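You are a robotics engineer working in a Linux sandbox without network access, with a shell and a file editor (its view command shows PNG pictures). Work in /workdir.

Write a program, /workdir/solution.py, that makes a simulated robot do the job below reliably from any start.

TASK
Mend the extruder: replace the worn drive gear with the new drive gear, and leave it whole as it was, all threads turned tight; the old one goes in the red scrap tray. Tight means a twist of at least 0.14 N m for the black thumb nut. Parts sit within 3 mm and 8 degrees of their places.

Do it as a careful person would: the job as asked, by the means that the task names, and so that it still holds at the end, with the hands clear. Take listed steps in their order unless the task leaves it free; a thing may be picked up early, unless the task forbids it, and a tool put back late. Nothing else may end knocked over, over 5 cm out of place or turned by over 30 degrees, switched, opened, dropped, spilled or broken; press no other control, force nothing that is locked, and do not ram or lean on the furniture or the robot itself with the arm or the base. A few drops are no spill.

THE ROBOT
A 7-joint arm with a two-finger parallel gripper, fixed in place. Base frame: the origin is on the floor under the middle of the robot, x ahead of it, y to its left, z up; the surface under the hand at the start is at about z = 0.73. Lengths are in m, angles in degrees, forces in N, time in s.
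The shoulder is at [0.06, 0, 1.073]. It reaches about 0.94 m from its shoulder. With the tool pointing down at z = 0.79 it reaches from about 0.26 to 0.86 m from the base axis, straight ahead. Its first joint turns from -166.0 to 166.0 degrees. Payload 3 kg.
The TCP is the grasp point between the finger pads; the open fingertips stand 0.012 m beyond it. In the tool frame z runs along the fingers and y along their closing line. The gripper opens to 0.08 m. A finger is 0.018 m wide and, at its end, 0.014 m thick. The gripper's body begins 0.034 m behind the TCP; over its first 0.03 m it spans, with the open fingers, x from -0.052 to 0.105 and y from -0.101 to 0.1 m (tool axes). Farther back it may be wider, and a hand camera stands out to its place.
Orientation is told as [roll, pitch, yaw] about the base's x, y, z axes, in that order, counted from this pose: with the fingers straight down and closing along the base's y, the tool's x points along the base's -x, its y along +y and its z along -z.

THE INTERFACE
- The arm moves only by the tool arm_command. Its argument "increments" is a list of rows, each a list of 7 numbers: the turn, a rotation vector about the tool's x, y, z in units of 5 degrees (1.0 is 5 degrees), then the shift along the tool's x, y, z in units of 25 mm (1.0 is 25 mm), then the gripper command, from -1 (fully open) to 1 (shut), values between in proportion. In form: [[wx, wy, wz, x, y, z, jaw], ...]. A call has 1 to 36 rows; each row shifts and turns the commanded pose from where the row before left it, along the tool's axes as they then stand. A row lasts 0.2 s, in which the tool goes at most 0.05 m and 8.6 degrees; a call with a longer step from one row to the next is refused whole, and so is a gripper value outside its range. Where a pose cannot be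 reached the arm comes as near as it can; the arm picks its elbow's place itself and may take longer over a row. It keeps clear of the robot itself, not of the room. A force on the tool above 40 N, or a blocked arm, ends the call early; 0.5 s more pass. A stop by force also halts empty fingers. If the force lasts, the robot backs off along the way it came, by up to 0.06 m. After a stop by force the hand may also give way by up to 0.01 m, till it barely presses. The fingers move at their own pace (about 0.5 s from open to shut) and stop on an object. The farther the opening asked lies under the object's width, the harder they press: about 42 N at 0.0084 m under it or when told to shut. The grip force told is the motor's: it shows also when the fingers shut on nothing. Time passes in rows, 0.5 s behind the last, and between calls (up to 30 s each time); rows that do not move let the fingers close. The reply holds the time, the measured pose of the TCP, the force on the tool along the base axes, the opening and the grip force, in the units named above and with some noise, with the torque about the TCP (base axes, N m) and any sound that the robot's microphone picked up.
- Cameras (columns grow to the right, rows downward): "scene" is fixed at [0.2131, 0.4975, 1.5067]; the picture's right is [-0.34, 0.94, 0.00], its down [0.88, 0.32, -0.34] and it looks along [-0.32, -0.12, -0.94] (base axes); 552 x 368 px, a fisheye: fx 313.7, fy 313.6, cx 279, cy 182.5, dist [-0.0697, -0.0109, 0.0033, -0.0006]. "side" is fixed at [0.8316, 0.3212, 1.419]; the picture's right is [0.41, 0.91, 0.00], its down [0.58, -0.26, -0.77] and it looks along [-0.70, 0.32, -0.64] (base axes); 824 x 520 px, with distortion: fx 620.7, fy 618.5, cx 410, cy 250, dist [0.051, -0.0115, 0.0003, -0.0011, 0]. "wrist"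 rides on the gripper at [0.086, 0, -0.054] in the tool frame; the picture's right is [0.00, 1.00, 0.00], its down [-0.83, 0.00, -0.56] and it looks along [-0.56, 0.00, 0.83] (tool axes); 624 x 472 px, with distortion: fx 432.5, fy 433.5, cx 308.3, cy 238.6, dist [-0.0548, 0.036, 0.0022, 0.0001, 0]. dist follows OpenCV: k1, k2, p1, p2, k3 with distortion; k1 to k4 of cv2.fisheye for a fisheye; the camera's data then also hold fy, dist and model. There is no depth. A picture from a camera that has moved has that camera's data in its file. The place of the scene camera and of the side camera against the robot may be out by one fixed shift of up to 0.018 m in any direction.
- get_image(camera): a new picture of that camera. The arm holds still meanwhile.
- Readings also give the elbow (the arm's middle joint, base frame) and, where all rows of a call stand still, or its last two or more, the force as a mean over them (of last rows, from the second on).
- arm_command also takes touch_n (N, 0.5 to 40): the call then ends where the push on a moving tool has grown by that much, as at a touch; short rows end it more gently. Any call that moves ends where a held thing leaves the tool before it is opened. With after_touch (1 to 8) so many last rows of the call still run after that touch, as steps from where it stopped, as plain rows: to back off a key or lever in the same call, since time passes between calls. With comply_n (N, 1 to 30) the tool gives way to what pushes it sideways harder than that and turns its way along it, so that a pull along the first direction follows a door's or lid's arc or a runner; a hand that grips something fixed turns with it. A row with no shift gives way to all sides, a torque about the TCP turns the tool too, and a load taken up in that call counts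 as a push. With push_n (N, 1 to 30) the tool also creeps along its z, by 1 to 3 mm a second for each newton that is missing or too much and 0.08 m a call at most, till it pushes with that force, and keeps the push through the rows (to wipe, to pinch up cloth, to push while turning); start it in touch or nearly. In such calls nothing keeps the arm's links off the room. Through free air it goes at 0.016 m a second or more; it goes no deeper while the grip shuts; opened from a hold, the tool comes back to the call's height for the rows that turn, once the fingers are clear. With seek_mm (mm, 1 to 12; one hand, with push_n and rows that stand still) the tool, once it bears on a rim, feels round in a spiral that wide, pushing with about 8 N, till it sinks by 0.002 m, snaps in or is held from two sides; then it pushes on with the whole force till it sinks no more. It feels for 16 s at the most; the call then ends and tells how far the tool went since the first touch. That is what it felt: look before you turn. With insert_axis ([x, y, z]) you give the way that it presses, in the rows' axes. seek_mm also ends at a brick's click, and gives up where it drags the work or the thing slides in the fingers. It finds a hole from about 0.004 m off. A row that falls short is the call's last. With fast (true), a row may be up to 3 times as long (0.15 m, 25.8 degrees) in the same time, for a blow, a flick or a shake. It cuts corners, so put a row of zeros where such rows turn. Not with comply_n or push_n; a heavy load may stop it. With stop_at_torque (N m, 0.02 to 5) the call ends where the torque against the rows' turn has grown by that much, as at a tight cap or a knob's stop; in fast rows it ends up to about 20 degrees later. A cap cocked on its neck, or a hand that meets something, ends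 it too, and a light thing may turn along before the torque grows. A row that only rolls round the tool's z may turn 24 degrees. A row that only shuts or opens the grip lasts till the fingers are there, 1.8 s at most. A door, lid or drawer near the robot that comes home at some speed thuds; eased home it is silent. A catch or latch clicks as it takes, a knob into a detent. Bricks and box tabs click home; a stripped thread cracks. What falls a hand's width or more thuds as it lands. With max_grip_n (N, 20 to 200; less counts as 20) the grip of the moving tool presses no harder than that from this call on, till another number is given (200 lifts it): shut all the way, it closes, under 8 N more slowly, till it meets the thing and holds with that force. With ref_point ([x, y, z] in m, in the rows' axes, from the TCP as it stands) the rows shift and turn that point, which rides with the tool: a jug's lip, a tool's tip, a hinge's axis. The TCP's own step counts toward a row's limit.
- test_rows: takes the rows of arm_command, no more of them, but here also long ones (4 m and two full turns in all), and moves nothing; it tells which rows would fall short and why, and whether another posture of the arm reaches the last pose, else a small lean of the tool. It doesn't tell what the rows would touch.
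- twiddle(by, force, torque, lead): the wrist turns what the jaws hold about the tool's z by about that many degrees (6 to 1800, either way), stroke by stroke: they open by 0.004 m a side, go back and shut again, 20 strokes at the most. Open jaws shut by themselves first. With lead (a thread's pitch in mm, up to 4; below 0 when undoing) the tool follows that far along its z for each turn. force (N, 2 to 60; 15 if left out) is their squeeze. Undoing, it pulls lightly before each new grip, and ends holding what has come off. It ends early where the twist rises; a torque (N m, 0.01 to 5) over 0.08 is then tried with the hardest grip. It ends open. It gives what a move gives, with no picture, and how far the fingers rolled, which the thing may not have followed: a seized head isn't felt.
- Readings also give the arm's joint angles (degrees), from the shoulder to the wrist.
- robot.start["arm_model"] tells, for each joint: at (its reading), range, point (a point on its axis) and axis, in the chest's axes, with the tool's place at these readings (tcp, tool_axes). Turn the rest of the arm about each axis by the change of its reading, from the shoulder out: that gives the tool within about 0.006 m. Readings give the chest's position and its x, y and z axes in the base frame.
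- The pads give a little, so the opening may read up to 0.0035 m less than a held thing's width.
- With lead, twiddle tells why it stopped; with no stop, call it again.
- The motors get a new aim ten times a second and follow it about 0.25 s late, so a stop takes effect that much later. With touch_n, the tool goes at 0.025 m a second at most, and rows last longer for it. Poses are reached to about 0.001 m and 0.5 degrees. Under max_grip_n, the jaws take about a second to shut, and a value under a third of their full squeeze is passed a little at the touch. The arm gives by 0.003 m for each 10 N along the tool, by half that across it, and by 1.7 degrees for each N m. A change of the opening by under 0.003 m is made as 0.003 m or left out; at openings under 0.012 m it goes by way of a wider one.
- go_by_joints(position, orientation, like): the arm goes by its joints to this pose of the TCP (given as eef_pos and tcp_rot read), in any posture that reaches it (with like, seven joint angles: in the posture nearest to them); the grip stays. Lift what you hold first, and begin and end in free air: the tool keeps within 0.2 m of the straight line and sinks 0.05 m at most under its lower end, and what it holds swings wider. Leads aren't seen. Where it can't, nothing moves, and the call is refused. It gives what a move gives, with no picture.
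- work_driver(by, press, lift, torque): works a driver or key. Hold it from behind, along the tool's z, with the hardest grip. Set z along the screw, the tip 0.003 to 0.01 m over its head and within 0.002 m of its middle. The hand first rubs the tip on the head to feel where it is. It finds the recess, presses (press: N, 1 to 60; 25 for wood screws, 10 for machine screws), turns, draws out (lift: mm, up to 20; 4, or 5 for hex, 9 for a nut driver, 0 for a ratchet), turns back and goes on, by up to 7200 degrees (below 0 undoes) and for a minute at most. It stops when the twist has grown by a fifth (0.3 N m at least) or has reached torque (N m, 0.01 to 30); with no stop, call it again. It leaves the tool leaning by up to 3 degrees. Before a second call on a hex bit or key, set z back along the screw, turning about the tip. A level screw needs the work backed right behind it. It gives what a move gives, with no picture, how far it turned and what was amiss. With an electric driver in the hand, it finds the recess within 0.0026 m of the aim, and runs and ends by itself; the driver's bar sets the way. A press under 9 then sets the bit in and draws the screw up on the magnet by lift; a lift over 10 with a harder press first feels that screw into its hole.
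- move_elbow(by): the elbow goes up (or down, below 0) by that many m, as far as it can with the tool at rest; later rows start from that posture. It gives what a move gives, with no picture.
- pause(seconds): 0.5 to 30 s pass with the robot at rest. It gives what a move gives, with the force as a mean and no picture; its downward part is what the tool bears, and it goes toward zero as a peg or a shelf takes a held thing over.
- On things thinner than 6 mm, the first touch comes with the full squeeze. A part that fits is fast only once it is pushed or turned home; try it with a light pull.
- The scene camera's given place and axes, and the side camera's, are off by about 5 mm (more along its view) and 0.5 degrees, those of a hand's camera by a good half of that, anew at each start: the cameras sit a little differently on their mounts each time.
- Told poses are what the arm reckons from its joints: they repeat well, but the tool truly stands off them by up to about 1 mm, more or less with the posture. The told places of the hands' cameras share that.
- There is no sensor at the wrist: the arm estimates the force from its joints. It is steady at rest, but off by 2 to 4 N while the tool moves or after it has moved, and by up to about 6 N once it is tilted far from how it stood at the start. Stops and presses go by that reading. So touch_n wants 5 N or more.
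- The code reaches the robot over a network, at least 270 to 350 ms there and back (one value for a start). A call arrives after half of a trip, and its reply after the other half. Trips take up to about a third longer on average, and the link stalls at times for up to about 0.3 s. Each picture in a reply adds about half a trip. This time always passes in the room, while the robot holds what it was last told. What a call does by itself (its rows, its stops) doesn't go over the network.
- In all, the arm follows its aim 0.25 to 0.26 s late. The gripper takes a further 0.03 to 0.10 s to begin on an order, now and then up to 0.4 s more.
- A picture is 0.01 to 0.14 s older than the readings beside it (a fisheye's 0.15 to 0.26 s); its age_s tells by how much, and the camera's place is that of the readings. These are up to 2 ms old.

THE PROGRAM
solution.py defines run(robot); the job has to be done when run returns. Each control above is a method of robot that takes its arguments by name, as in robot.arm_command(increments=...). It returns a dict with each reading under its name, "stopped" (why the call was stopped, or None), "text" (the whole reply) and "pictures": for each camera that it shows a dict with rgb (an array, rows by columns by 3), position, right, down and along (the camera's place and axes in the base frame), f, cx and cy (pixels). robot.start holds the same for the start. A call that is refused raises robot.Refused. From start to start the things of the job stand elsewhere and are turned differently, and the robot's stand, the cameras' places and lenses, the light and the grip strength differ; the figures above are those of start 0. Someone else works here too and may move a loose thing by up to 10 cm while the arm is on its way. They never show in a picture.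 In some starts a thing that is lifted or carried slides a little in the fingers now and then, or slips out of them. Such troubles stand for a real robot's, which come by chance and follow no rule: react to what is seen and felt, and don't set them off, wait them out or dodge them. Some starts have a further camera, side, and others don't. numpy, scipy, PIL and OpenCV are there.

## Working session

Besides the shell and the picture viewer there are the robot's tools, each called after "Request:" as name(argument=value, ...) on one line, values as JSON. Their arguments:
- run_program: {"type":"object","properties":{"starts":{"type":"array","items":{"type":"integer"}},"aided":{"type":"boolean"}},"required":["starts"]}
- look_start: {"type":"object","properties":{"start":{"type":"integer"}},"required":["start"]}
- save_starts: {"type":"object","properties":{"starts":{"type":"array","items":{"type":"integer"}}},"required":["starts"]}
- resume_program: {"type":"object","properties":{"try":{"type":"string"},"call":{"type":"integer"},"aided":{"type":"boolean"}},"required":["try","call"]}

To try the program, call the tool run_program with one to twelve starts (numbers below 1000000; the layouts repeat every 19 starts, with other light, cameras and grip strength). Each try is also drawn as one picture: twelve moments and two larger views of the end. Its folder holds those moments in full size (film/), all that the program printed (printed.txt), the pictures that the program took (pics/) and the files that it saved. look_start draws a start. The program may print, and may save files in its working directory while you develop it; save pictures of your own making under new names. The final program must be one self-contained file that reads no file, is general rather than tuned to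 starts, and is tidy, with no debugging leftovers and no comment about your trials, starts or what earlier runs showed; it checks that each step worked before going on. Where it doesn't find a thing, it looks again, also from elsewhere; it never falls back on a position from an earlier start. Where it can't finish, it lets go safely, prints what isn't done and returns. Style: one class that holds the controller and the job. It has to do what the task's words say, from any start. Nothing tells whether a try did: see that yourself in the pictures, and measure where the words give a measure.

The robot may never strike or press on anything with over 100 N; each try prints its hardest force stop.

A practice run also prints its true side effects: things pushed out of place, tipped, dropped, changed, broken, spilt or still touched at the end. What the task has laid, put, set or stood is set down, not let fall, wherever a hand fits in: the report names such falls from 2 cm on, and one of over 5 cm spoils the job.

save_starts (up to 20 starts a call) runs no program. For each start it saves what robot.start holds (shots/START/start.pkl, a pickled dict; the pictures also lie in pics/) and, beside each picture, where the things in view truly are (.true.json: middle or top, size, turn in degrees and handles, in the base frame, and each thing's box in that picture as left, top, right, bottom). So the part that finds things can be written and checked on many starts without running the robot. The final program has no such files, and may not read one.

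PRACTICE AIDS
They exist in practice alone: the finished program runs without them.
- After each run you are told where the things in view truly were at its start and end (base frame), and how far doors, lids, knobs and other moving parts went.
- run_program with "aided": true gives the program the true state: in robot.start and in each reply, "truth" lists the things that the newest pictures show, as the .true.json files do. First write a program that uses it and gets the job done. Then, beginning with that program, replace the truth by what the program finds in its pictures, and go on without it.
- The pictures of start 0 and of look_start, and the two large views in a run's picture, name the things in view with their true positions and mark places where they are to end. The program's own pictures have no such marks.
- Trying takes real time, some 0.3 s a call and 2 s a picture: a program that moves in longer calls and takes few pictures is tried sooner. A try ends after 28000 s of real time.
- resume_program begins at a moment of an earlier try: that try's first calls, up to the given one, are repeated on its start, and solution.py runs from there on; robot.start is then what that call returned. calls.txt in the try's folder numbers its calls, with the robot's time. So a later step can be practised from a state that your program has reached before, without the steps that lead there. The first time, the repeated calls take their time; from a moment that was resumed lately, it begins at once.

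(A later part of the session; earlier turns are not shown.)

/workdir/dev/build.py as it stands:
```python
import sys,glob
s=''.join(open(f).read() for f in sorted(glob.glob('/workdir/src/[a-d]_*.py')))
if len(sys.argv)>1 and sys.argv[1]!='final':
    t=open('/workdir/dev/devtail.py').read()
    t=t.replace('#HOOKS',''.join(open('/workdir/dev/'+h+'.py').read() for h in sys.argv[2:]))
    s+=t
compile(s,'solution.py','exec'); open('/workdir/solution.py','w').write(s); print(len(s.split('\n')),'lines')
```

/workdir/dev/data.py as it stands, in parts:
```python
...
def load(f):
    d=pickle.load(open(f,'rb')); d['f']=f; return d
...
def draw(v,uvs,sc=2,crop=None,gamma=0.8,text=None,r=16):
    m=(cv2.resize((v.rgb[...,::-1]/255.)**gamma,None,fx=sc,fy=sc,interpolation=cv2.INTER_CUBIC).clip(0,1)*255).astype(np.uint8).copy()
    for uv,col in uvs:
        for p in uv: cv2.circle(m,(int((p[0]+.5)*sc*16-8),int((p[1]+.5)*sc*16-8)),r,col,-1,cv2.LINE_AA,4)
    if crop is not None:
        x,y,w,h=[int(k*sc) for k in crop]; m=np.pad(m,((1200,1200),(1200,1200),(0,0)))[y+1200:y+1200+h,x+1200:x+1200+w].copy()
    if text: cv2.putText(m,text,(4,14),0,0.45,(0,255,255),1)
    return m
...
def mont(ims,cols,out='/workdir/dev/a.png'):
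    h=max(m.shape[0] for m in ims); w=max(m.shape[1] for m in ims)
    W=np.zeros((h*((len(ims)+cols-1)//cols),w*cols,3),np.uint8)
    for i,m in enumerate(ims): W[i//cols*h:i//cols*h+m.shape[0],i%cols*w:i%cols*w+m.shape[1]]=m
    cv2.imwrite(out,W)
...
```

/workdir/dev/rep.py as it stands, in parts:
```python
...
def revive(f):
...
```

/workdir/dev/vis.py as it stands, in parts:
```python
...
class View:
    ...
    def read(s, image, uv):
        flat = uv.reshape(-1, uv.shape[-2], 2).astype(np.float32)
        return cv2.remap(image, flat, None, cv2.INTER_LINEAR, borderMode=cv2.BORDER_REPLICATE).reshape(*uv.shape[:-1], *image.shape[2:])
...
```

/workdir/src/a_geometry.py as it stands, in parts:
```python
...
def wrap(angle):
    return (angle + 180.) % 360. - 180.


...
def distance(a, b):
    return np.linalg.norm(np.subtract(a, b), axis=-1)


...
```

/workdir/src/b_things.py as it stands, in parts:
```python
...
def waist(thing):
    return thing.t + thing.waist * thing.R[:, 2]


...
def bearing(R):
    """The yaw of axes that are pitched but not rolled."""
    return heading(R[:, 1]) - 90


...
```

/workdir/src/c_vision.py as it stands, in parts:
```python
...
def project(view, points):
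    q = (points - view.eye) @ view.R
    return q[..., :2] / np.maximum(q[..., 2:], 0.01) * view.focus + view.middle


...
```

Request:
run_program(starts=[40,43,46,49,56,39], aided=true)

```text
start 40: the program ran to its end; ended at 742 s after 411 calls; force stops 0; side effects: none; picture: runs/027_start40/film.png
truly, at the start (base frame, m): new drive gear middle [0.0, 0.648, 0.739], turned -39.0 degrees; extruder cover middle [0.051, 0.728, 0.801], turned 10.0 degrees; black thumb nut middle [0.013, 0.721, 0.813], turned 10.0 degrees; black thumb nut middle [0.09, 0.735, 0.813], turned 10.0 degrees; feed knob middle [0.051, 0.728, 0.817], turned 10.0 degrees; red scrap tray top [0.174, 0.779, 0.734], turned -107.0 degrees; red scrap tray middle [0.174, 0.779, 0.742], turned -107.0 degrees
truly, at the end (base frame, m): new drive gear middle [0.051, 0.728, 0.786], turned -28.0 degrees; extruder cover middle [0.051, 0.727, 0.801], turned 10.0 degrees; black thumb nut middle [0.013, 0.721, 0.813], turned -80.0 degrees; black thumb nut middle [0.09, 0.735, 0.813], turned -102.0 degrees; feed knob middle [0.051, 0.728, 0.817], turned 10.0 degrees; worn drive gear middle [0.175, 0.778, 0.743], turned 70.0 degrees; red scrap tray top [0.174, 0.779, 0.734], turned -107.0 degrees; red scrap tray middle [0.174, 0.779, 0.742], turned -107.0 degrees; extruder leaflet middle [-0.032, 0.943, 0.863], turned 9.0 degrees
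The extruder is mended and the worn gear is in the scrap tray.
time 742 calls 411 pictures 30 cpu 9

start 43: the program ran to its end; ended at 847 s after 460 calls; force stops 0; side effects: none; picture: runs/027_start43/film.png
truly, at the start (base frame, m): new drive gear middle [0.136, 0.541, 0.739], turned 173.0 degrees; extruder cover middle [0.16, 0.733, 0.801], turned 8.0 degrees; black thumb nut middle [0.121, 0.728, 0.813], turned 8.0 degrees; black thumb nut middle [0.198, 0.739, 0.813], turned 8.0 degrees; feed knob middle [0.16, 0.733, 0.817], turned 8.0 degrees; worn drive gear middle [0.16, 0.733, 0.786], turned 8.0 degrees; red scrap tray top [0.256, 0.671, 0.734], turned 62.0 degrees
truly, at the end (base frame, m): new drive gear middle [0.16, 0.734, 0.786], turned -95.0 degrees; extruder cover middle [0.159, 0.734, 0.801], turned 7.0 degrees; black thumb nut middle [0.121, 0.728, 0.813], turned 153.0 degrees; black thumb nut middle [0.198, 0.739, 0.813], turned -106.0 degrees; feed knob middle [0.16, 0.733, 0.817], turned 8.0 degrees; worn drive gear middle [0.256, 0.67, 0.743], turned 39.0 degrees; red scrap tray top [0.256, 0.671, 0.734], turned 62.0 degrees; red scrap tray middle [0.256, 0.671, 0.742], turned 62.0 degrees; extruder leaflet middle [0.246, 0.936, 0.863], turned 2.0 degrees; blue fuse middle [-0.195, 0.638, 0.749], turned 8.0 degrees
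The extruder is mended and the worn gear is in the scrap tray.
time 847 calls 460 pictures 37 cpu 10

start 46: the program ran to its end; ended at 725 s after 414 calls; force stops 1, the hardest at 40 N; side effects: none; picture: runs/027_start46/film.png
truly, at the start (base frame, m): new drive gear middle [0.086, 0.712, 0.739], turned -150.0 degrees; extruder cover middle [0.173, 0.768, 0.801], turned 1.0 degrees; black thumb nut middle [0.134, 0.767, 0.813], turned 1.0 degrees; black thumb nut middle [0.212, 0.769, 0.813], turned 1.0 degrees; feed knob middle [0.173, 0.768, 0.817], turned 1.0 degrees; red scrap tray top [0.235, 0.838, 0.734], turned 0.0 degrees
truly, at the end (base frame, m): new drive gear middle [0.173, 0.769, 0.786], turned -110.0 degrees; extruder cover middle [0.172, 0.768, 0.801], turned 2.0 degrees; black thumb nut middle [0.134, 0.767, 0.813], turned -116.0 degrees; black thumb nut middle [0.212, 0.769, 0.813], turned -69.0 degrees; feed knob middle [0.173, 0.768, 0.817], turned 2.0 degrees; worn drive gear middle [0.239, 0.859, 0.741], turned -14.0 degrees; red scrap tray top [0.235, 0.838, 0.734], turned 0.0 degrees; red scrap tray middle [0.235, 0.838, 0.742], turned 0.0 degrees; extruder leaflet middle [0.18, 0.994, 0.863], turned 1.0 degrees; blue fuse middle [-0.19, 0.713, 0.749], turned 1.0 degrees
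398 GONE first thumb nut
The extruder is mended and the worn gear is in the scrap tray.
time 725 calls 414 pictures 33 cpu 12

start 49: the program ran to its end; ended at 916 s after 501 calls; force stops 0; side effects: none; picture: runs/027_start49/film.png
truly, at the start (base frame, m): new drive gear middle [0.476, -0.282, 0.739], turned 52.0 degrees; extruder cover middle [0.582, -0.298, 0.801], turned -93.0 degrees; black thumb nut middle [0.584, -0.259, 0.813], turned -93.0 degrees; black thumb nut middle [0.58, -0.337, 0.813], turned -93.0 degrees; feed knob middle [0.582, -0.298, 0.817], turned -93.0 degrees; worn drive gear middle [0.582, -0.298, 0.786], turned -93.0 degrees; red scrap tray top [0.579, -0.416, 0.734], turned 29.0 degrees; red scrap tray middle [0.579, -0.416, 0.742], turned 29.0 degrees
truly, at the end (base frame, m): new drive gear middle [0.582, -0.299, 0.786], turned 52.0 degrees; extruder cover middle [0.581, -0.298, 0.801], turned -93.0 degrees; black thumb nut middle [0.584, -0.259, 0.813], turned -119.0 degrees; black thumb nut middle [0.58, -0.337, 0.813], turned 100.0 degrees; feed knob middle [0.582, -0.298, 0.817], turned -93.0 degrees; worn drive gear middle [0.579, -0.416, 0.743], turned -138.0 degrees; red scrap tray top [0.579, -0.417, 0.734], turned 29.0 degrees; red scrap tray middle [0.579, -0.417, 0.742], turned 29.0 degrees; extruder leaflet middle [0.8, -0.304, 0.863], turned -86.0 degrees; blue fuse middle [0.553, 0.067, 0.749], turned -93.0 degrees
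286 LOST FROM JAWS second thumb nut 0.0 park
470 LOST FROM JAWS first thumb nut 0.0 mount
695 GONE second thumb nut
The extruder is mended and the worn gear is in the scrap tray.
time 915 calls 501 pictures 47 cpu 17

start 56: the program ran to its end; ended at 824 s after 458 calls; force stops 0; side effects: none; picture: runs/027_start56/film.png
truly, at the start (base frame, m): new drive gear middle [0.566, 0.467, 0.739], turned 148.0 degrees; extruder cover middle [0.554, 0.538, 0.801], turned -35.0 degrees; black thumb nut middle [0.522, 0.561, 0.813], turned -35.0 degrees; black thumb nut middle [0.586, 0.516, 0.813], turned -35.0 degrees; feed knob middle [0.554, 0.538, 0.817], turned -35.0 degrees; red scrap tray top [0.446, 0.57, 0.734], turned -70.0 degrees
truly, at the end (base frame, m): new drive gear middle [0.554, 0.538, 0.786], turned 149.0 degrees; extruder cover middle [0.554, 0.538, 0.801], turned -35.0 degrees; black thumb nut middle [0.522, 0.561, 0.813], turned -122.0 degrees; black thumb nut middle [0.586, 0.516, 0.813], turned -142.0 degrees; feed knob middle [0.554, 0.538, 0.817], turned -35.0 degrees; worn drive gear middle [0.447, 0.57, 0.743], turned -50.0 degrees; red scrap tray top [0.446, 0.57, 0.734], turned -70.0 degrees; red scrap tray middle [0.446, 0.57, 0.742], turned -70.0 degrees; extruder leaflet middle [0.743, 0.681, 0.863], turned -31.0 degrees; blue fuse middle [0.229, 0.709, 0.749], turned -35.0 degrees
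354 GONE feed knob
The extruder is mended and the worn gear is in the scrap tray.
time 824 calls 458 pictures 42 cpu 15

start 39: the program ran to its end; ended at 916 s after 489 calls; force stops 0; side effects: none; picture: runs/027_start39/film.png
truly, at the start (base frame, m): new drive gear middle [0.232, 0.69, 0.739], turned 121.0 degrees; extruder cover middle [0.319, 0.723, 0.801], turned -9.0 degrees; black thumb nut middle [0.281, 0.729, 0.813], turned -9.0 degrees; black thumb nut middle [0.358, 0.717, 0.813], turned -9.0 degrees; feed knob middle [0.319, 0.723, 0.817], turned -9.0 degrees; worn drive gear middle [0.319, 0.723, 0.786], turned -9.0 degrees; red scrap tray top [0.424, 0.743, 0.734], turned -133.0 degrees
truly, at the end (base frame, m): new drive gear middle [0.319, 0.723, 0.786], turned 156.0 degrees; extruder cover middle [0.319, 0.724, 0.801], turned -9.0 degrees; black thumb nut middle [0.281, 0.729, 0.813], turned -40.0 degrees; black thumb nut middle [0.358, 0.717, 0.813], turned -125.0 degrees; feed knob middle [0.319, 0.723, 0.817], turned -9.0 degrees; worn drive gear middle [0.411, 0.73, 0.743], turned -54.0 degrees; red scrap tray top [0.425, 0.744, 0.734], turned -133.0 degrees; red scrap tray middle [0.425, 0.744, 0.742], turned -133.0 degrees; extruder leaflet middle [0.325, 0.937, 0.863], turned -9.0 degrees; blue fuse middle [-0.048, 0.734, 0.749], turned -9.0 degrees
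318 LOST FROM JAWS cover 0.0 park
356 GONE scrap tray
442 LOST FROM JAWS new gear 0.0 put
512 LOST FROM JAWS cover 0.0 pick_up
The extruder is mended and the worn gear is in the scrap tray.
time 916 calls 489 pictures 44 cpu 17
```

```bash
cd /workdir && grep -B8 -A8 "passed its limit" runs/027_start46/log.txt | cut -c1-260; grep -A12 "> screw" runs/027_start46/log.txt | cut -c1-200 | head -30;  grep -h "~" runs/027_start*/log.txt | grep -v "torque\|left the tool" | cut -c1-200 | head -20
```

```text
 165.0 #93    < touch_down 0.7440 
 168.2 #96    picture 10
 168.2 #96    track first thumb nut loose [0.1542, 0.6871, 0.7366] tilt 0 yaw 78 | true err [-0.8, 0.1, -0.4] tilt 0 yaw -159.0
 168.2 #96 > remove second thumb nut
 168.2 #96  > take_off second thumb nut
 174.6 #99   > grasp second thumb nut pose([0.2106, 0.769, 0.8193] y9 p0)
 180.7 #104   < grasp True second thumb nut held [0.2105, 0.769, 0.8126] tilt 0 yaw 2 | true err [-1.5, 0.0, -0.4] tilt 0 yaw 1.0
 180.7 #104   > unscrew second thumb nut
 185.7 #108       ~ [] stopped in row 9: the force on the tool passed its limit at 40 N (the readings are from after the stop); the commanded pose is now the measured one [0.2112, 0.7687, 0.8185] F [0.2, 0.0, 0.1] w 0.0309
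 260.3 #146    > comes_free
 261.9 #147    < comes_free True 
 261.9 #147   < unscrew True 
 263.5 #148  < take_off True 
 263.5 #148  > park
 268.6 #151   picture 11
 268.6 #151   > put pose([0.2941, 0.7109, 0.743] y152 p0 room 0.0241) 0
 270.4 #152    > touch_down 0.7400
 422.6 #249   > screw first thumb nut
 425.6 #250    > comes_free
 428.4 #252    < comes_free False 
 509.9 #297       ~ [] stopped in row 2: the torque grew by the amount asked; the commanded pose is now the measured one [0.1331, 0.7672, 0.8196] F [-0.2, -1.2, 1.5] w 0.0189
 520.2 #303       ~ [] stopped in row 2: the torque grew by the amount asked; the commanded pose is now the measured one [0.1332, 0.767, 0.8196] F [0.0, 0.6, -0.3] w 0.0192
 521.3 #303   < screw True 
 524.3 #305   > check_stud first thumb nut
 530.0 #307    picture 24
 530.0 #307   < check_stud 0.0002 first thumb nut on [0.133, 0.767, 0.8128] tilt 0 yaw 2 | true err [-1.0, -0.0, -0.2] tilt 0 yaw -116.0
 530.0 #307  < mount True 
 530.0 #307 > install second thumb nut
 530.0 #307  > pick_up second thumb nut
 530.0 #307   > plan_grip second thumb nut
--
 554.6 #321   > screw second thumb nut
 557.4 #322    > comes_free
 560.2 #324    < comes_free False 
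 644.2 #369       ~ [] stopped in row 3: the torque grew by the amount asked; the commanded pose is now the measured one [0.2109, 0.7689, 0.8194] F [1.8, 0.8, -0.1] w 0.0186
 654.6 #375       ~ [] stopped in row 2: the torque grew by the amount asked; the commanded pose is now the measured one [0.211, 0.7685, 0.8189] F [0.7, 0.4, -0.2] w 0.0192
 655.7 #375   < screw True 
 659.0 #377   > check_stud second thumb nut
 664.4 #379    picture 26
 664.4 #379   < check_stud -0.0005 second thumb nut on [0.2107, 0.7691, 0.8121] tilt 0 yaw 2 | true err [-1.3, 0.1, -0.9] tilt 0 yaw -69.0
 664.4 #379  < mount True 
 664.4 #379 > install feed knob
 664.4 #379  > pick_up feed knob
 664.4 #379   > plan_grip feed knob
  53.8 #30      ~ ['heard: pop']  [0.3191, 0.7225, 0.8421] F [-0.4, 0.2, -0.2] w 0.023
 424.6 #238      ~ [] stopped in row 3: it sank and bears again, or is held from two sides; the commanded pose is now the measured one [0.3195, 0.722, 0.8022] F [0.0, -1.1, 0.7] w 0.0126
 479.9 #266      ~ [] stopped in row 3: it sank and bears again, or is held from two sides; the commanded pose is now the measured one [0.3194, 0.7224, 0.7939] F [-1.0, -0.3, 1.4] w 0.013
 562.6 #307      ~ [] stopped in row 3: it sank and bears again, or is held from two sides; the commanded pose is now the measured one [0.3197, 0.7235, 0.8159] F [-0.4, -0.9, -1.1] w 0.0252
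 879.6 #472      ~ ['heard: snap'] stopped in row 3: it sank and bears again, or is held from two sides; the commanded pose is now the measured one [0.3193, 0.7225, 0.8206] F [-1.0, -1.8, 3.6] w 0.023
  48.1 #30      ~ ['heard: pop']  [0.0519, 0.7278, 0.8427] F [0.3, -0.8, 0.5] w 0.023
 362.8 #209      ~ [] stopped in row 3: it sank and bears again, or is held from two sides; the commanded pose is now the measured one [0.0521, 0.7273, 0.795] F [0.3, -0.5, -0.6] w 0.0131
 401.1 #230      ~ [] stopped in row 3: it sank and bears again, or is held from two sides; the commanded pose is now the measured one [0.0524, 0.7276, 0.8135] F [-0.3, 1.1, 0.4] w 0.0253
 701.1 #391      ~ ['heard: snap'] stopped in row 3: it sank and bears again, or is held from two sides; the commanded pose is now the measured one [0.0528, 0.7285, 0.8218] F [0.9, -1.2, -2.5] w 0.023
   0.0 #1      ~ ["out of reach, approached as far as the arm can: row 10 (row 10: the arm would meet the robot's body; short by "]  [-0.0681, 0.4079, 1.1138] F [-0.8, 2.4, -0.9] w 0.08
  71.3 #36      ~ ['heard: pop']  [0.1603, 0.7334, 0.842] F [-0.3, 3.1, -2.8] w 0.023
 806.9 #441      ~ ['heard: snap'] stopped in row 3: it sank and bears again, or is held from two sides; the commanded pose is now the measured one [0.1616, 0.7334, 0.8211] F [-1.0, 2.6, 0.3] w 0.023
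  46.8 #29      ~ ['heard: pop']  [0.1723, 0.7678, 0.8428] F [0.3, -0.3, 0.2] w 0.0231
 185.7 #108       ~ [] stopped in row 9: the force on the tool passed its limit at 40 N (the readings are from after the stop); the commanded pose is now the measured one [0.2112, 0.7687, 0.8185] F [0
 686.6 #393      ~ ['heard: snap'] stopped in row 3: it sank and bears again, or is held from two sides; the commanded pose is now the measured one [0.1731, 0.7684, 0.8221] F [2.0, 2.4, 0.0] w 0.0231
  57.7 #34      ~ ['heard: pop']  [0.5816, -0.2988, 0.8419] F [-0.2, 0.9, -0.2] w 0.0229
 381.4 #215      ~ [] stopped in row 3: it sank and bears again, or is held from two sides; the commanded pose is now the measured one [0.5814, -0.2999, 0.7944] F [-1.3, 0.6, 1.2] w 0.0132
 430.0 #238      ~ [] stopped in row 3: it sank and bears again, or is held from two sides; the commanded pose is now the measured one [0.5808, -0.2991, 0.8133] F [0.5, -0.2, 1.2] w 0.0252
 875.4 #482      ~ ['heard: snap'] stopped in row 3: it sank and bears again, or is held from two sides; the commanded pose is now the measured one [0.5817, -0.3006, 0.8206] F [-0.7, 0.3, 2.3] w 0.022
  55.5 #33      ~ ['heard: pop']  [0.5545, 0.538, 0.8423] F [0.2, -0.6, 0.6] w 0.023
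```

View /workdir/runs/027_start46/film.png

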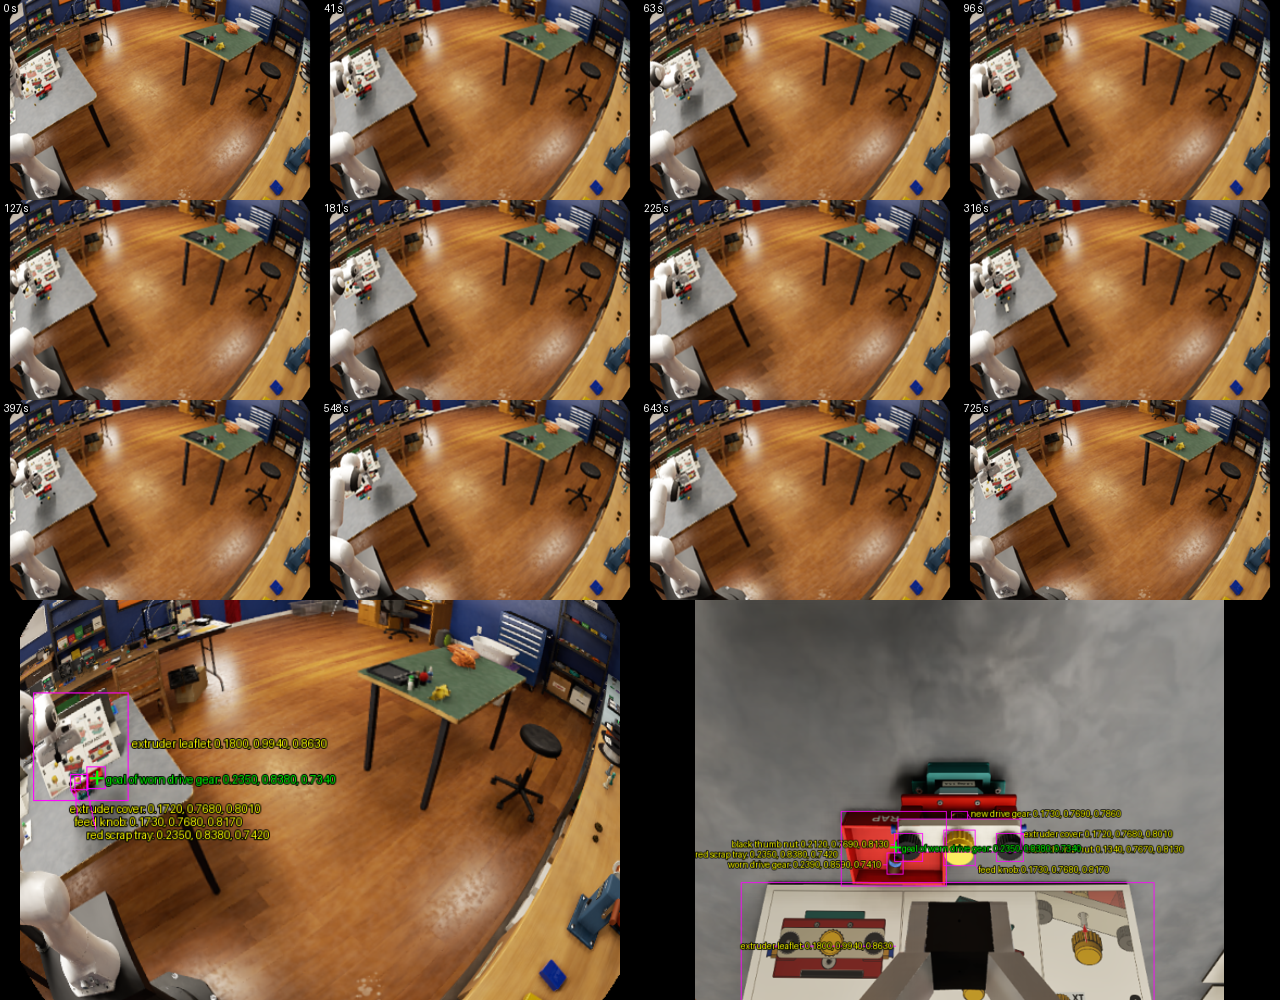

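```bash
cd /workdir && python dev/build.py dev h_drop
```

```text
1424 lines
```

Request:
run_program(starts=[57,60,61,63,66,67,69,73], aided=true)

```text
start 57: the program ran to its end; ended at 1123 s after 625 calls; force stops 0; side effects: ext worn was dropped, not set down; picture: runs/028_start57/film.png
truly, at the start (base frame, m): new drive gear middle [0.188, 0.586, 0.739], turned -101.0 degrees; extruder cover middle [0.284, 0.69, 0.801], turned -11.0 degrees; black thumb nut middle [0.245, 0.697, 0.813], turned -11.0 degrees; black thumb nut middle [0.322, 0.682, 0.813], turned -11.0 degrees; feed knob middle [0.284, 0.69, 0.817], turned -11.0 degrees; worn drive gear middle [0.284, 0.69, 0.786], turned -11.0 degrees; red scrap tray top [0.474, 0.673, 0.734], turned -11.0 degrees; blue fuse middle [-0.083, 0.714, 0.749], turned -11.0 degrees; red fuse middle [-0.134, 0.724, 0.749], turned -11.0 degrees; grey relay middle [-0.099, 0.766, 0.753], turned -11.0 degrees; fuse holder middle [-0.098, 0.77, 0.738], turned -11.0 degrees; green terminal plug middle [-0.088, 0.819, 0.748], turned -11.0 degrees
truly, at the end (base frame, m): new drive gear middle [0.284, 0.69, 0.786], turned -118.0 degrees; extruder cover middle [0.284, 0.69, 0.801], turned -11.0 degrees; black thumb nut middle [0.245, 0.697, 0.813], turned 174.0 degrees; black thumb nut middle [0.322, 0.682, 0.813], turned -111.0 degrees; feed knob middle [0.284, 0.69, 0.817], turned -168.0 degrees; worn drive gear middle [0.473, 0.673, 0.743], turned -11.0 degrees; red scrap tray top [0.474, 0.673, 0.734], turned -11.0 degrees; red scrap tray middle [0.474, 0.673, 0.742], turned -11.0 degrees; extruder leaflet middle [0.265, 0.937, 0.863], turned -9.0 degrees; blue fuse middle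 [-0.083, 0.714, 0.749], turned -11.0 degrees
71 feed k dropped [0, -46, 106] -> loose [-8, -52, 8] tilt 0 (true 0 err 2)
183 first  dropped [31, -87, 109] -> loose [22, -113, 4] tilt 180 (true 180 err 1)
327 cover dropped [-160, -60, 55] -> loose [-161, -64, 4] tilt 0 (true 0 err 1)
359 worn g dropped [190, 20, 108] -> loose [189, 20, 17] tilt 0 (true 0 err 1)
387 new ge dropped [-73, -120, 53] -> loose [-73, -119, 13] tilt 0 (true 0 err 1)
457 cover dropped [-160, -64, 104] -> loose [-159, -66, 4] tilt 0 (true 0 err 1)
565 first  sought -> loose [-148, -59, 9] tilt 0 (true 0 err 1)
602 first  dropped [-148, -59, 58] -> loose [-133, -59, 9] tilt 90 (true 90 err 1)
1054 feed k sought -> loose [35, -210, 8] tilt 0 (true 0 err 2)
The extruder is mended and the worn gear is in the scrap tray.
time 1122 calls 625 pictures 66 cpu 28

start 60: the program ran to its end; ended at 893 s after 527 calls; force stops 0; side effects: none; picture: runs/028_start60/film.png
truly, at the start (base frame, m): new drive gear middle [0.039, 0.678, 0.739], turned 26.0 degrees; extruder cover middle [0.251, 0.675, 0.801], turned -5.0 degrees; black thumb nut middle [0.212, 0.679, 0.813], turned -5.0 degrees; black thumb nut middle [0.289, 0.672, 0.813], turned -5.0 degrees; feed knob middle [0.251, 0.675, 0.817], turned -5.0 degrees; red scrap tray top [0.18, 0.582, 0.734], turned 176.0 degrees; red scrap tray middle [0.18, 0.582, 0.742], turned 176.0 degrees
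truly, at the end (base frame, m): new drive gear middle [0.25, 0.676, 0.786], turned 56.0 degrees; extruder cover middle [0.25, 0.675, 0.801], turned -5.0 degrees; black thumb nut middle [0.212, 0.679, 0.813], turned -179.0 degrees; black thumb nut middle [0.289, 0.672, 0.813], turned -116.0 degrees; feed knob middle [0.251, 0.675, 0.817], turned -5.0 degrees; worn drive gear middle [0.179, 0.582, 0.743], turned -6.0 degrees; red scrap tray top [0.18, 0.582, 0.734], turned 176.0 degrees; red scrap tray middle [0.18, 0.582, 0.742], turned 176.0 degrees; extruder leaflet middle [0.204, 0.861, 0.863], turned 7.0 degrees; blue fuse middle [-0.116, 0.66, 0.749], turned -5.0 degrees
172 first  dropped [140, -60, 84] -> loose [134, -59, 10] tilt 40 (true 39 err 1)
307 cover sought -> loose [154, -158, 4] tilt 0 (true 0 err 1)
326 worn g dropped [0, 0, 84] -> on [0, 0, 60] tilt 0 (true 0 err 1)
358 worn g dropped [-62, -98, 67] -> loose [-63, -99, 17] tilt 0 (true 0 err 1)
416 cover dropped [154, -157, 79] -> loose [155, -159, 4] tilt 0 (true 0 err 1)
477 first  sought -> loose [139, -62, 10] tilt 40 (true 39 err 1)
505 first  sought -> loose [148, -75, 9] tilt 0 (true 0 err 0)
537 first  dropped [148, -76, 85] -> loose [147, -76, 9] tilt 0 (true 0 err 1)
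698 second dropped [40, -160, 84] -> loose [39, -160, 9] tilt 0 (true 0 err 0)
The extruder is mended and the worn gear is in the scrap tray.
time 893 calls 527 pictures 46 cpu 21

start 61: the program ran to its end; ended at 497 s after 265 calls; force stops 0; side effects: none; picture: runs/028_start61/film.png
truly, at the start (base frame, m): new drive gear middle [0.59, -0.374, 0.739], turned -28.0 degrees; extruder cover middle [0.533, -0.396, 0.801], turned -99.0 degrees; black thumb nut middle [0.539, -0.357, 0.813], turned -99.0 degrees; black thumb nut middle [0.527, -0.434, 0.813], turned -99.0 degrees; feed knob middle [0.533, -0.396, 0.817], turned -99.0 degrees; worn drive gear middle [0.533, -0.396, 0.786], turned -99.0 degrees; red scrap tray top [0.432, -0.403, 0.734], turned -110.0 degrees; red scrap tray middle [0.432, -0.403, 0.742], turned -110.0 degrees; extruder leaflet middle [0.773, -0.358, 0.863], turned -100.0 degrees
truly, at the end (base frame, m): new drive gear middle [0.62, -0.388, 0.737], turned 61.0 degrees; extruder cover middle [0.35, -0.526, 0.734], turned 159.0 degrees; black thumb nut middle [0.45, -0.523, 0.737], turned 119.0 degrees; black thumb nut middle [0.437, -0.257, 0.737], turned 155.0 degrees; feed knob middle [0.49, -0.231, 0.739], turned 133.0 degrees; worn drive gear middle [0.432, -0.403, 0.743], turned -100.0 degrees; red scrap tray top [0.432, -0.403, 0.734], turned -110.0 degrees; red scrap tray middle [0.432, -0.403, 0.742], turned -110.0 degrees; extruder leaflet middle [0.773, -0.358, 0.863], turned -100.0 degrees
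321 cover dropped [160, -160, 79] -> loose [160, -159, 4] tilt 0 (true 0 err 1)
488 new ge dropped [-30, 60, 93] -> lost [-486, -28, 6] tilt 90 (true 90 err 476)
Stopped, as the new gear is nowhere to be seen. Not done: put on the new gear; put on the cover; put on the first thumb nut; put on the second thumb nut; put on the feed knob; check the work.
time 496 calls 265 pictures 39 cpu 35

start 63: the program ran to its end; ended at 1196 s after 667 calls; force stops 4, the hardest at 52 N; side effects: none; picture: runs/028_start63/film.png
truly, at the start (base frame, m): new drive gear middle [0.184, 0.721, 0.739], turned 88.0 degrees; extruder cover middle [0.077, 0.737, 0.801], turned 9.0 degrees; black thumb nut middle [0.039, 0.731, 0.813], turned 9.0 degrees; black thumb nut middle [0.116, 0.744, 0.813], turned 9.0 degrees; feed knob middle [0.077, 0.737, 0.817], turned 9.0 degrees; red scrap tray top [0.086, 0.631, 0.734], turned 53.0 degrees; red scrap tray middle [0.086, 0.631, 0.742], turned 53.0 degrees
truly, at the end (base frame, m): new drive gear middle [0.077, 0.738, 0.786], turned -145.0 degrees; extruder cover middle [0.078, 0.737, 0.801], turned 9.0 degrees; black thumb nut middle [0.039, 0.731, 0.813], turned 91.0 degrees; black thumb nut middle [0.116, 0.744, 0.813], turned 5.0 degrees; feed knob middle [0.077, 0.737, 0.817], turned 3.0 degrees; worn drive gear middle [0.086, 0.632, 0.743], turned 9.0 degrees; red scrap tray top [0.086, 0.632, 0.734], turned 53.0 degrees; red scrap tray middle [0.086, 0.632, 0.742], turned 53.0 degrees; extruder leaflet middle [0.173, 0.945, 0.863], turned 19.0 degrees; blue fuse middle [-0.274, 0.631, 0.749], turned 9.0 degrees
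66 feed k dropped [-120, -60, 82] -> loose [-123, -60, 8] tilt 0 (true 0 err 3)
172 first  dropped [-32, -4, 109] -> on [-39, 0, 90] tilt 0 (true 0 err 2)
234 second sought -> on [39, 0, 86] tilt 0 (true 0 err 2)
348 second dropped [79, -160, 60] -> loose [71, -172, 9] tilt 90 (true 90 err 1)
381 cover dropped [220, -80, 79] -> loose [219, -81, 4] tilt 0 (true 0 err 2)
440 new ge dropped [93, -32, 113] -> loose [83, -48, 6] tilt 90 (true 90 err 1)
686 first  sought -> on [-39, 0, 86] tilt 0 (true 0 err 1)
966 second sought -> loose [171, -63, 9] tilt 0 (true 0 err 1)
1129 feed k dropped [-123, -61, 39] -> loose [-114, -58, 8] tilt 0 (true 0 err 3)
The extruder is mended and the worn gear is in the scrap tray.
time 1196 calls 667 pictures 53 cpu 22

start 66: the program ran to its end; ended at 1095 s after 672 calls; force stops 0; side effects: none; picture: runs/028_start66/film.png
truly, at the start (base frame, m): new drive gear middle [0.232, 0.476, 0.739], turned 73.0 degrees; extruder cover middle [0.265, 0.593, 0.801], turned -4.0 degrees; black thumb nut middle [0.226, 0.596, 0.813], turned -4.0 degrees; black thumb nut middle [0.304, 0.591, 0.813], turned -4.0 degrees; feed knob middle [0.265, 0.593, 0.817], turned -4.0 degrees; red scrap tray top [0.383, 0.603, 0.734], turned 175.0 degrees; blue fuse middle [-0.101, 0.57, 0.749], turned -4.0 degrees; grey relay middle [-0.124, 0.619, 0.753], turned -4.0 degrees; red fuse middle [-0.153, 0.573, 0.749], turned -4.0 degrees; fuse holder middle [-0.124, 0.623, 0.738], turned -4.0 degrees; green terminal plug middle [-0.121, 0.673, 0.748], turned -4.0 degrees
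truly, at the end (base frame, m): new drive gear middle [0.265, 0.593, 0.786], turned 73.0 degrees; extruder cover middle [0.265, 0.593, 0.801], turned -4.0 degrees; black thumb nut middle [0.226, 0.596, 0.813], turned -117.0 degrees; black thumb nut middle [0.304, 0.591, 0.813], turned -98.0 degrees; feed knob middle [0.125, 0.547, 0.742], turned 72.0 degrees; worn drive gear middle [0.383, 0.603, 0.743], turned -49.0 degrees; red scrap tray top [0.383, 0.603, 0.734], turned 175.0 degrees; red scrap tray middle [0.383, 0.603, 0.742], turned 175.0 degrees; extruder leaflet middle [0.37, 0.809, 0.863], turned 1.0 degrees; blue fuse middle [-0.101, 0.57, 0.749], turned -4.0 degrees
576 second dropped [-141, -60, 84] -> loose [-113, -124, 9] tilt 0 (true 0 err 1)
770 feed k dropped [23, -31, 107] -> loose [49, -126, 8] tilt 180 (true 180 err 1)
886 feed k dropped [-140, -60, 61] -> loose [-141, -60, 11] tilt 90 (true 90 err 2)
Stopped, as the feed knob could not be put on. Not done: put on the feed knob; check the work.
time 1094 calls 672 pictures 81 cpu 31

start 67: the program ran to its end; ended at 681 s after 381 calls; force stops 0; side effects: none; picture: runs/028_start67/film.png
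truly, at the start (base frame, m): new drive gear middle [0.51, -0.18, 0.739], turned -119.0 degrees; extruder cover middle [0.534, -0.363, 0.801], turned -101.0 degrees; black thumb nut middle [0.541, -0.325, 0.813], turned -101.0 degrees; black thumb nut middle [0.526, -0.402, 0.813], turned -101.0 degrees; feed knob middle [0.534, -0.363, 0.817], turned -101.0 degrees; worn drive gear middle [0.534, -0.363, 0.786], turned -101.0 degrees; red scrap tray top [0.436, -0.329, 0.734], turned -179.0 degrees; red scrap tray middle [0.436, -0.329, 0.742], turned -179.0 degrees
truly, at the end (base frame, m): new drive gear middle [0.534, -0.363, 0.786], turned -122.0 degrees; extruder cover middle [0.534, -0.364, 0.801], turned -101.0 degrees; black thumb nut middle [0.448, -0.213, 0.74], turned 33.0 degrees; black thumb nut middle [0.419, -0.476, 0.737], turned -38.0 degrees; feed knob middle [0.441, -0.427, 0.739], turned -130.0 degrees; worn drive gear middle [0.433, -0.329, 0.743], turned -146.0 degrees; red scrap tray top [0.436, -0.329, 0.734], turned -179.0 degrees; red scrap tray middle [0.436, -0.329, 0.742], turned -179.0 degrees; extruder leaflet middle [0.743, -0.317, 0.863], turned -93.0 degrees
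63 feed k dropped [0, 0, 106] -> on [0, 0, 86] tilt 0 (true 0 err 3)
332 second dropped [160, -60, 59] -> loose [131, -95, 10] tilt 40 (true 180 err 2)
353 cover dropped [0, 0, 82] -> on [0, 0, 70] tilt 1 (true 0 err 1)
472 cover dropped [200, -119, 14] -> loose [201, -119, 4] tilt 0 (true 0 err 1)
534 first  sought -> loose [-120, -102, 9] tilt 0 (true 0 err 1)
562 first  dropped [-119, -103, 60] -> loose [-134, -114, 9] tilt 90 (true 90 err 1)
Stopped, as the first thumb nut could not be put on. Not done: put on the first thumb nut; put on the second thumb nut; put on the feed knob; check the work.
time 681 calls 381 pictures 51 cpu 23

start 69: the program ran to its end; ended at 985 s after 548 calls; force stops 2, the hardest at 40 N; side effects: none; picture: runs/028_start69/film.png
truly, at the start (base frame, m): new drive gear middle [0.14, 0.634, 0.739], turned 70.0 degrees; extruder cover middle [0.228, 0.615, 0.801], turned -8.0 degrees; black thumb nut middle [0.189, 0.621, 0.813], turned -8.0 degrees; black thumb nut middle [0.266, 0.61, 0.813], turned -8.0 degrees; feed knob middle [0.228, 0.615, 0.817], turned -8.0 degrees; worn drive gear middle [0.228, 0.615, 0.786], turned -8.0 degrees; red scrap tray top [0.279, 0.529, 0.734], turned -174.0 degrees; blue fuse middle [-0.139, 0.619, 0.749], turned -8.0 degrees; grey relay middle [-0.158, 0.67, 0.753], turned -8.0 degrees; fuse holder middle [-0.158, 0.674, 0.738], turned -8.0 degrees
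truly, at the end (base frame, m): new drive gear middle [0.227, 0.615, 0.786], turned -165.0 degrees; extruder cover middle [0.227, 0.616, 0.801], turned -8.0 degrees; black thumb nut middle [0.189, 0.621, 0.813], turned -95.0 degrees; black thumb nut middle [0.266, 0.61, 0.813], turned -135.0 degrees; feed knob middle [0.228, 0.615, 0.817], turned -8.0 degrees; worn drive gear middle [0.278, 0.529, 0.743], turned -8.0 degrees; red scrap tray top [0.279, 0.529, 0.734], turned -174.0 degrees; red scrap tray middle [0.279, 0.529, 0.742], turned -174.0 degrees; extruder leaflet middle [0.243, 0.79, 0.863], turned -4.0 degrees; blue fuse middle [-0.139, 0.619, 0.749], turned -8.0 degrees
339 cover dropped [-240, -100, 79] -> loose [-240, -100, 4] tilt 0 (true 0 err 1)
480 new ge dropped [-140, -119, 44] -> loose [-131, -100, 6] tilt 90 (true 90 err 1)
585 new ge sought -> loose [-141, -100, 13] tilt 0 (true 0 err 1)
The extruder is mended and the worn gear is in the scrap tray.
time 985 calls 548 pictures 53 cpu 24

start 73: the program ran to its end; ended at 991 s after 514 calls; force stops 0; side effects: none; picture: runs/028_start73/film.png
truly, at the start (base frame, m): new drive gear middle [0.65, -0.012, 0.739], turned -148.0 degrees; extruder cover middle [0.601, -0.129, 0.801], turned -88.0 degrees; black thumb nut middle [0.6, -0.09, 0.813], turned -88.0 degrees; black thumb nut middle [0.603, -0.168, 0.813], turned -88.0 degrees; feed knob middle [0.601, -0.129, 0.817], turned -88.0 degrees; worn drive gear middle [0.601, -0.129, 0.786], turned -88.0 degrees; red scrap tray top [0.491, -0.123, 0.734], turned -126.0 degrees; red scrap tray middle [0.491, -0.123, 0.742], turned -126.0 degrees
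truly, at the end (base frame, m): new drive gear middle [0.602, -0.129, 0.786], turned -159.0 degrees; extruder cover middle [0.602, -0.129, 0.801], turned -88.0 degrees; black thumb nut middle [0.744, 0.206, 0.74], turned -158.0 degrees; black thumb nut middle [0.486, -0.272, 0.737], turned 152.0 degrees; feed knob middle [0.545, -0.23, 0.739], turned -148.0 degrees; worn drive gear middle [0.491, -0.123, 0.743], turned -88.0 degrees; red scrap tray top [0.491, -0.123, 0.734], turned -126.0 degrees; red scrap tray middle [0.491, -0.123, 0.742], turned -126.0 degrees; extruder leaflet middle [0.825, -0.182, 0.863], turned -92.0 degrees
380 new ge dropped [-113, 51, 88] -> loose [-108, 52, 13] tilt 0 (true 0 err 2)
478 first  dropped [-120, -61, 29] -> loose [-120, -61, 9] tilt 0 (true 0 err 2)
542 first  dropped [-38, 0, 109] -> loose [41, -3, 10] tilt 40 (true 0 err 152)
667 first  sought -> loose [-37, -5, 10] tilt 40 (true 0 err 210)
723 first  sought -> loose [38, -2, 10] tilt 40 (true 0 err 157)
Stopped, as the first thumb nut could not be put on. Not done: put on the first thumb nut; put on the second thumb nut; put on the feed knob; check the work.
time 990 calls 514 pictures 86 cpu 66
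```

```bash
cd /workdir && sed -n '/ 77[0-9]\.[0-9] .*search feed/,$p' runs/028_start66/log.txt | grep -v "picture\|> plan_grip\|touch_down\|> pick_up\|> inspect" | cut -c1-175 | head -64; echo; tail -14 runs/028_start67/log.txt | cut -c1-175
```

```text
 659.1 #372  < pick_up False 
 659.1 #372  > pick_up first thumb nut
 659.1 #372   > plan_grip first thumb nut
 659.1 #372   < plan_grip (pose([0.447, -0.211, 0.7449] y123 p10 room 0.0153), 0.0330) 
 667.0 #375   picture 49
 667.0 #375   track first thumb nut loose [0.4461, -0.2096, 0.7394] tilt 90 yaw -56 | true err [-1.9, 3.4, -0.6] tilt 90 yaw 33.0
 667.0 #375  < pick_up False 
 667.0 #375  > pick_up first thumb nut
 667.0 #375   > plan_grip first thumb nut
 667.0 #375   < plan_grip (pose([0.4475, -0.2116, 0.7449] y-56 p10 room 0.0204), 0.0330) 
 674.9 #378   picture 50
 674.9 #378   track first thumb nut loose [0.448, -0.2133, 0.7394] tilt 90 yaw 124 | true err [-0.0, -0.3, -0.6] tilt 90 yaw 33.0
 674.9 #378  < pick_up False 
 674.9 #378 > withdraw
```

```bash
cd /workdir && sed -n '/DROP feed/,$p' runs/028_start66/log.txt | grep -v "picture\|> plan_grip\|touch_down\|> pick_up\|> inspect" | cut -c1-165 | head -62; echo; sed -n '/DROP first/,$p' runs/028_start67/log.txt | grep  "track\|found" | cut -c1-165 | head -8
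```

```text
 721.1 #410   DROP feed knob [60, -80, 18]
 722.3 #411  < pick_up True 
 722.3 #411  > mount
 734.4 #419      ~ ['heard: snap'] stopped in row 3: it sank and bears again, or is held from two sides; the commanded pose is now the measured one [0.2646, 0.5931, 
 740.3 #420      ~ ['heard: pop']  [0.2642, 0.593, 0.8432] F [-0.9, -0.6, 0.4] w 0.0195
 741.7 #420   > park
 744.2 #421    DROP feed knob [23, -31, 107]
 748.1 #424    LOST FROM JAWS feed knob 0.0 park
 748.1 #424  < mount False 
 748.1 #424  > search feed knob
 748.1 #424   > check_stud feed knob
 751.7 #427   > glance [0.286, 0.561, 0.91] 68.1008 feed knob
 754.9 #430   > glance [0.262, 0.553, 0.94] 86.3980 feed knob
 758.7 #433   > glance [0.264, 0.593, 0.92] -3.6020 feed knob
 764.2 #436    found feed knob loose [0.306, 0.4634, 0.7381] tilt 180 yaw -38 | true err [-0.0, -0.6, 0.1] tilt 180 yaw 40.0
 770.3 #439    track feed knob loose [0.3051, 0.4643, 0.7381] tilt 180 yaw -38 | true err [-0.9, 0.3, 0.1] tilt 180 yaw 40.0
 770.3 #439  < search None feed knob loose [0.3051, 0.4643, 0.7381] tilt 180 yaw -38 | true err [-0.9, 0.3, 0.1] tilt 180 yaw 40.0
 770.3 #439   < plan_grip (pose([0.3044, 0.4644, 0.7465] y172 p-25 room 0.0069), 0.0370) 
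 776.8 #443   track feed knob loose [0.3028, 0.4639, 0.7381] tilt 180 yaw -38 | true err [-3.2, -0.1, 0.1] tilt 180 yaw 40.0
 776.8 #443   > grasp feed knob pose([0.3021, 0.464, 0.7465] y172 p-25)
 782.0 #446   < grasp True feed knob held [0.3028, 0.4639, 0.7381] tilt 180 yaw -38 | true err [-3.2, -0.1, 0.1] tilt 180 yaw 40.0
 783.9 #447  < pick_up True 
 783.9 #447  > mount
 783.9 #447   > park
 789.2 #451    > put pose([0.1506, 0.5023, 0.7452] y161 p48 room 0.0138) -90
 796.6 #456     track feed knob loose [0.151, 0.5002, 0.7413] tilt 90 yaw -18 | true err [-1.0, -0.8, -0.7] tilt 90 yaw 72.0
 796.6 #456  < mount False 
 796.6 #456   < plan_grip (pose([0.1513, 0.5002, 0.7452] y162 p10 room 0.0088), 0.0370) 
 802.1 #460   track feed knob loose [0.1505, 0.5009, 0.7413] tilt 90 yaw -23 | true err [-1.5, -0.1, -0.7] tilt 90 yaw 72.0
 802.1 #460   > grasp feed knob pose([0.1508, 0.5008, 0.7452] y157 p10)
 808.5 #464   < grasp True feed knob held [0.1505, 0.5009, 0.7413] tilt 90 yaw -23 | true err [-1.5, -0.1, -0.7] tilt 90 yaw 71.0
 810.3 #465  < pick_up True 
 810.3 #465  > mount
 810.3 #465   > park
 811.6 #467    > put pose([0.1209, 0.5421, 0.7451] y161 p10 room 0.0369) -90
 819.4 #472     track feed knob loose [0.121, 0.5429, 0.7413] tilt 90 yaw 162 | true err [-2.0, -0.1, -0.7] tilt 90 yaw 74.0
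 819.4 #472  < mount False 
 819.4 #472   < plan_grip (pose([0.1211, 0.5429, 0.7454] y162 p0 room 0.0301), 0.0370) 
 823.0 #475   track feed knob loose [0.121, 0.543, 0.7413] tilt 90 yaw 165 | true err [-2.0, -0.0, -0.7] tilt 90 yaw 74.0
 823.0 #475   > grasp feed knob pose([0.1211, 0.5429, 0.7454] y165 p0)
 830.3 #480   < grasp True feed knob held [0.121, 0.543, 0.7413] tilt 90 yaw 165 | true err [-1.0, 1.0, -0.7] tilt 90 yaw 75.0
 832.1 #481  < pick_up True 
 832.1 #481  > mount
 832.1 #481   > park
 833.2 #483    > put pose([0.121, 0.542, 0.7452] y161 p0 room 0.0280) -90
 841.0 #488     track feed knob loose [0.12, 0.5374, 0.7413] tilt 90 yaw -18 | true err [-2.0, 0.4, -0.7] tilt 90 yaw 71.0
 841.0 #488  < mount False 
 841.0 #488   < plan_grip (pose([0.12, 0.5374, 0.7452] y162 p0 room 0.0291), 0.0370) 
 844.4 #491   track feed knob loose [0.1199, 0.5372, 0.7413] tilt 90 yaw -18 | true err [-2.1, 0.2, -0.7] tilt 90 yaw 71.0
 844.4 #491   > grasp feed knob pose([0.12, 0.5372, 0.7452] y162 p0)
 851.6 #496   < grasp True feed knob held [0.1199, 0.5372, 0.7413] tilt 90 yaw -18 | true err [-2.1, -0.8, -0.7] tilt 90 yaw 71.0
 853.5 #497  < pick_up True 
 853.5 #497  > mount
 853.5 #497   > park
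 854.6 #499    > put pose([0.1207, 0.5421, 0.7455] y161 p0 room 0.0283) -90
 862.5 #504     track feed knob loose [0.1204, 0.542, 0.7413] tilt 90 yaw 160 | true err [-1.6, -0.0, -0.7] tilt 90 yaw 71.0
 862.5 #504  < mount False 
 862.5 #504   < plan_grip (pose([0.1205, 0.542, 0.7454] y160 p0 room 0.0273), 0.0370) 
 866.0 #507   track feed knob loose [0.1204, 0.5419, 0.7413] tilt 90 yaw 162 | true err [-1.6, -0.1, -0.7] tilt 90 yaw 71.0
 866.0 #507   > grasp feed knob pose([0.1204, 0.5418, 0.7454] y162 p0)
 871.1 #510   < grasp True feed knob held [0.1204, 0.5419, 0.7413] tilt 90 yaw 162 | true err [-0.6, 0.9, -0.7] tilt 90 yaw 71.0
 873.5 #511   DROP feed knob [-140, -60, 61]

 557.8 #332    found first thumb nut loose [0.4487, -0.2138, 0.7394] tilt 90 yaw 123 | true err [0.7, -0.8, -0.6] tilt 90 yaw 33.0
 562.5 #335    track first thumb nut loose [0.4487, -0.2134, 0.7394] tilt 90 yaw 122 | true err [0.7, -0.4, -0.6] tilt 90 yaw 33.0
 571.2 #339   track first thumb nut loose [0.446, -0.2095, 0.7394] tilt 90 yaw -57 | true err [-2.0, 3.5, -0.6] tilt 90 yaw 33.0
 579.1 #342   track first thumb nut loose [0.4481, -0.2134, 0.7394] tilt 90 yaw 123 | true err [0.1, -0.4, -0.6] tilt 90 yaw 33.0
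 587.8 #345   track first thumb nut loose [0.4461, -0.2098, 0.7394] tilt 90 yaw -56 | true err [-1.9, 3.2, -0.6] tilt 90 yaw 33.0
 595.7 #348   track first thumb nut loose [0.4481, -0.2134, 0.7394] tilt 90 yaw 124 | true err [0.1, -0.4, -0.6] tilt 90 yaw 33.0
 603.8 #351   track first thumb nut loose [0.4462, -0.2095, 0.7394] tilt 90 yaw -56 | true err [-1.8, 3.5, -0.6] tilt 90 yaw 33.0
 611.7 #354   track first thumb nut loose [0.4479, -0.2132, 0.7394] tilt 90 yaw 124 | true err [-0.1, -0.2, -0.6] tilt 90 yaw 33.0
```

```bash
cd /workdir && export OMP_NUM_THREADS=1 && cat > dev/t13.py <<'E'
exec(open('/workdir/dev/rep.py').read().split("if __name__")[0])
TRUE = {'feed knob': 'feed knob', 'first thumb nut': 'black thumb nut', 'second thumb nut': 'black thumb nut', 'cover': 'extruder cover','worn gear': 'worn drive gear', 'new gear': 'new drive gear'}
def cases(pat,close=0.2):
    for run in sorted(glob.glob('/workdir/runs/'+pat)):
        for f in sorted(glob.glob(run+'/v*.pkl')):
            if not any(k in f[-32:] for k in ('inspect','put','pick_up')): continue
            d=load(f)
            for th in d['state']['things']:
                if th.state!='loose' or not th.round or th.name not in TRUE: continue
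                o=[o for o in d['truth'] or [] if o['name']==TRUE[th.name] and 'centre' in o and distance(o['centre'],waist(th))<0.012]
                if o and distance(d['p'][:2],waist(th)[:2])<0.05 and distance(d['pic']['position'],waist(th))<close: yield f,th.name,o[0]
if __name__=='__main__' and len(sys.argv)>1:
    L=[c for p in sys.argv[1:] for c in cases(p)]
    pickle.dump(L,open('dev/cases.pkl','wb')); print(L[0])
    import collections; print(collections.Counter((n.split()[-1],round(o['tilt']/10)*10) for f,n,o in L))
E
python dev/t13.py '017_*' '02[78]_*'
```

```text
('/workdir/runs/017_start32/v008_remove-park-put.pkl', 'feed knob', {'name': 'feed knob', 'centre': [0.221, 0.601, 0.739], 'size': [0.024, 0.024, 0.017], 'yaw': -93.0, 'tilt': 0, 'foot_top_z': [0.73, 0.747]})
Counter({('nut', 0): 113, ('gear', 0): 85, ('nut', 90): 66, ('knob', 0): 53, ('knob', 90): 29, ('gear', 90): 10, ('nut', 40): 4, ('nut', 180): 3, ('knob', 180): 2})
```

```bash
cd /workdir && export OMP_NUM_THREADS=1 && cat > dev/t14.py <<'E'
exec(open('/workdir/dev/t13.py').read().split("if __name__=='__main__' and")[0])
L=pickle.load(open('dev/cases.pkl','rb')); ims=[]; seen=set()
for f,n,o in L:
    if o['tilt']<20: continue
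    j,v,d=revive(f); key=(f[:26],n,round(o['tilt']/10),round(wrap(o['yaw']-bearing(d['R']))/30))
    if key in seen: continue
    seen.add(key); c=np.array(o['centre']); uv=project(v,c); s=433*0.019/distance(c,v.eye)
    ims.append((n,cv2.resize(draw(v,[],100/s,(uv[0]-s,uv[1]-s,2*s,2*s),gamma=0.6,text='%s v%s t%d y%.0f'%(f[23:25],f[27:30],o['tilt'],wrap(o['yaw']-bearing(d['R'])))),(200,200))))
ims.sort(key=lambda x:x[0].split()[-1]); print(len(ims)); mont([m for n,m in ims][:48],8)
E
python dev/t14.py
```

```text
33
```

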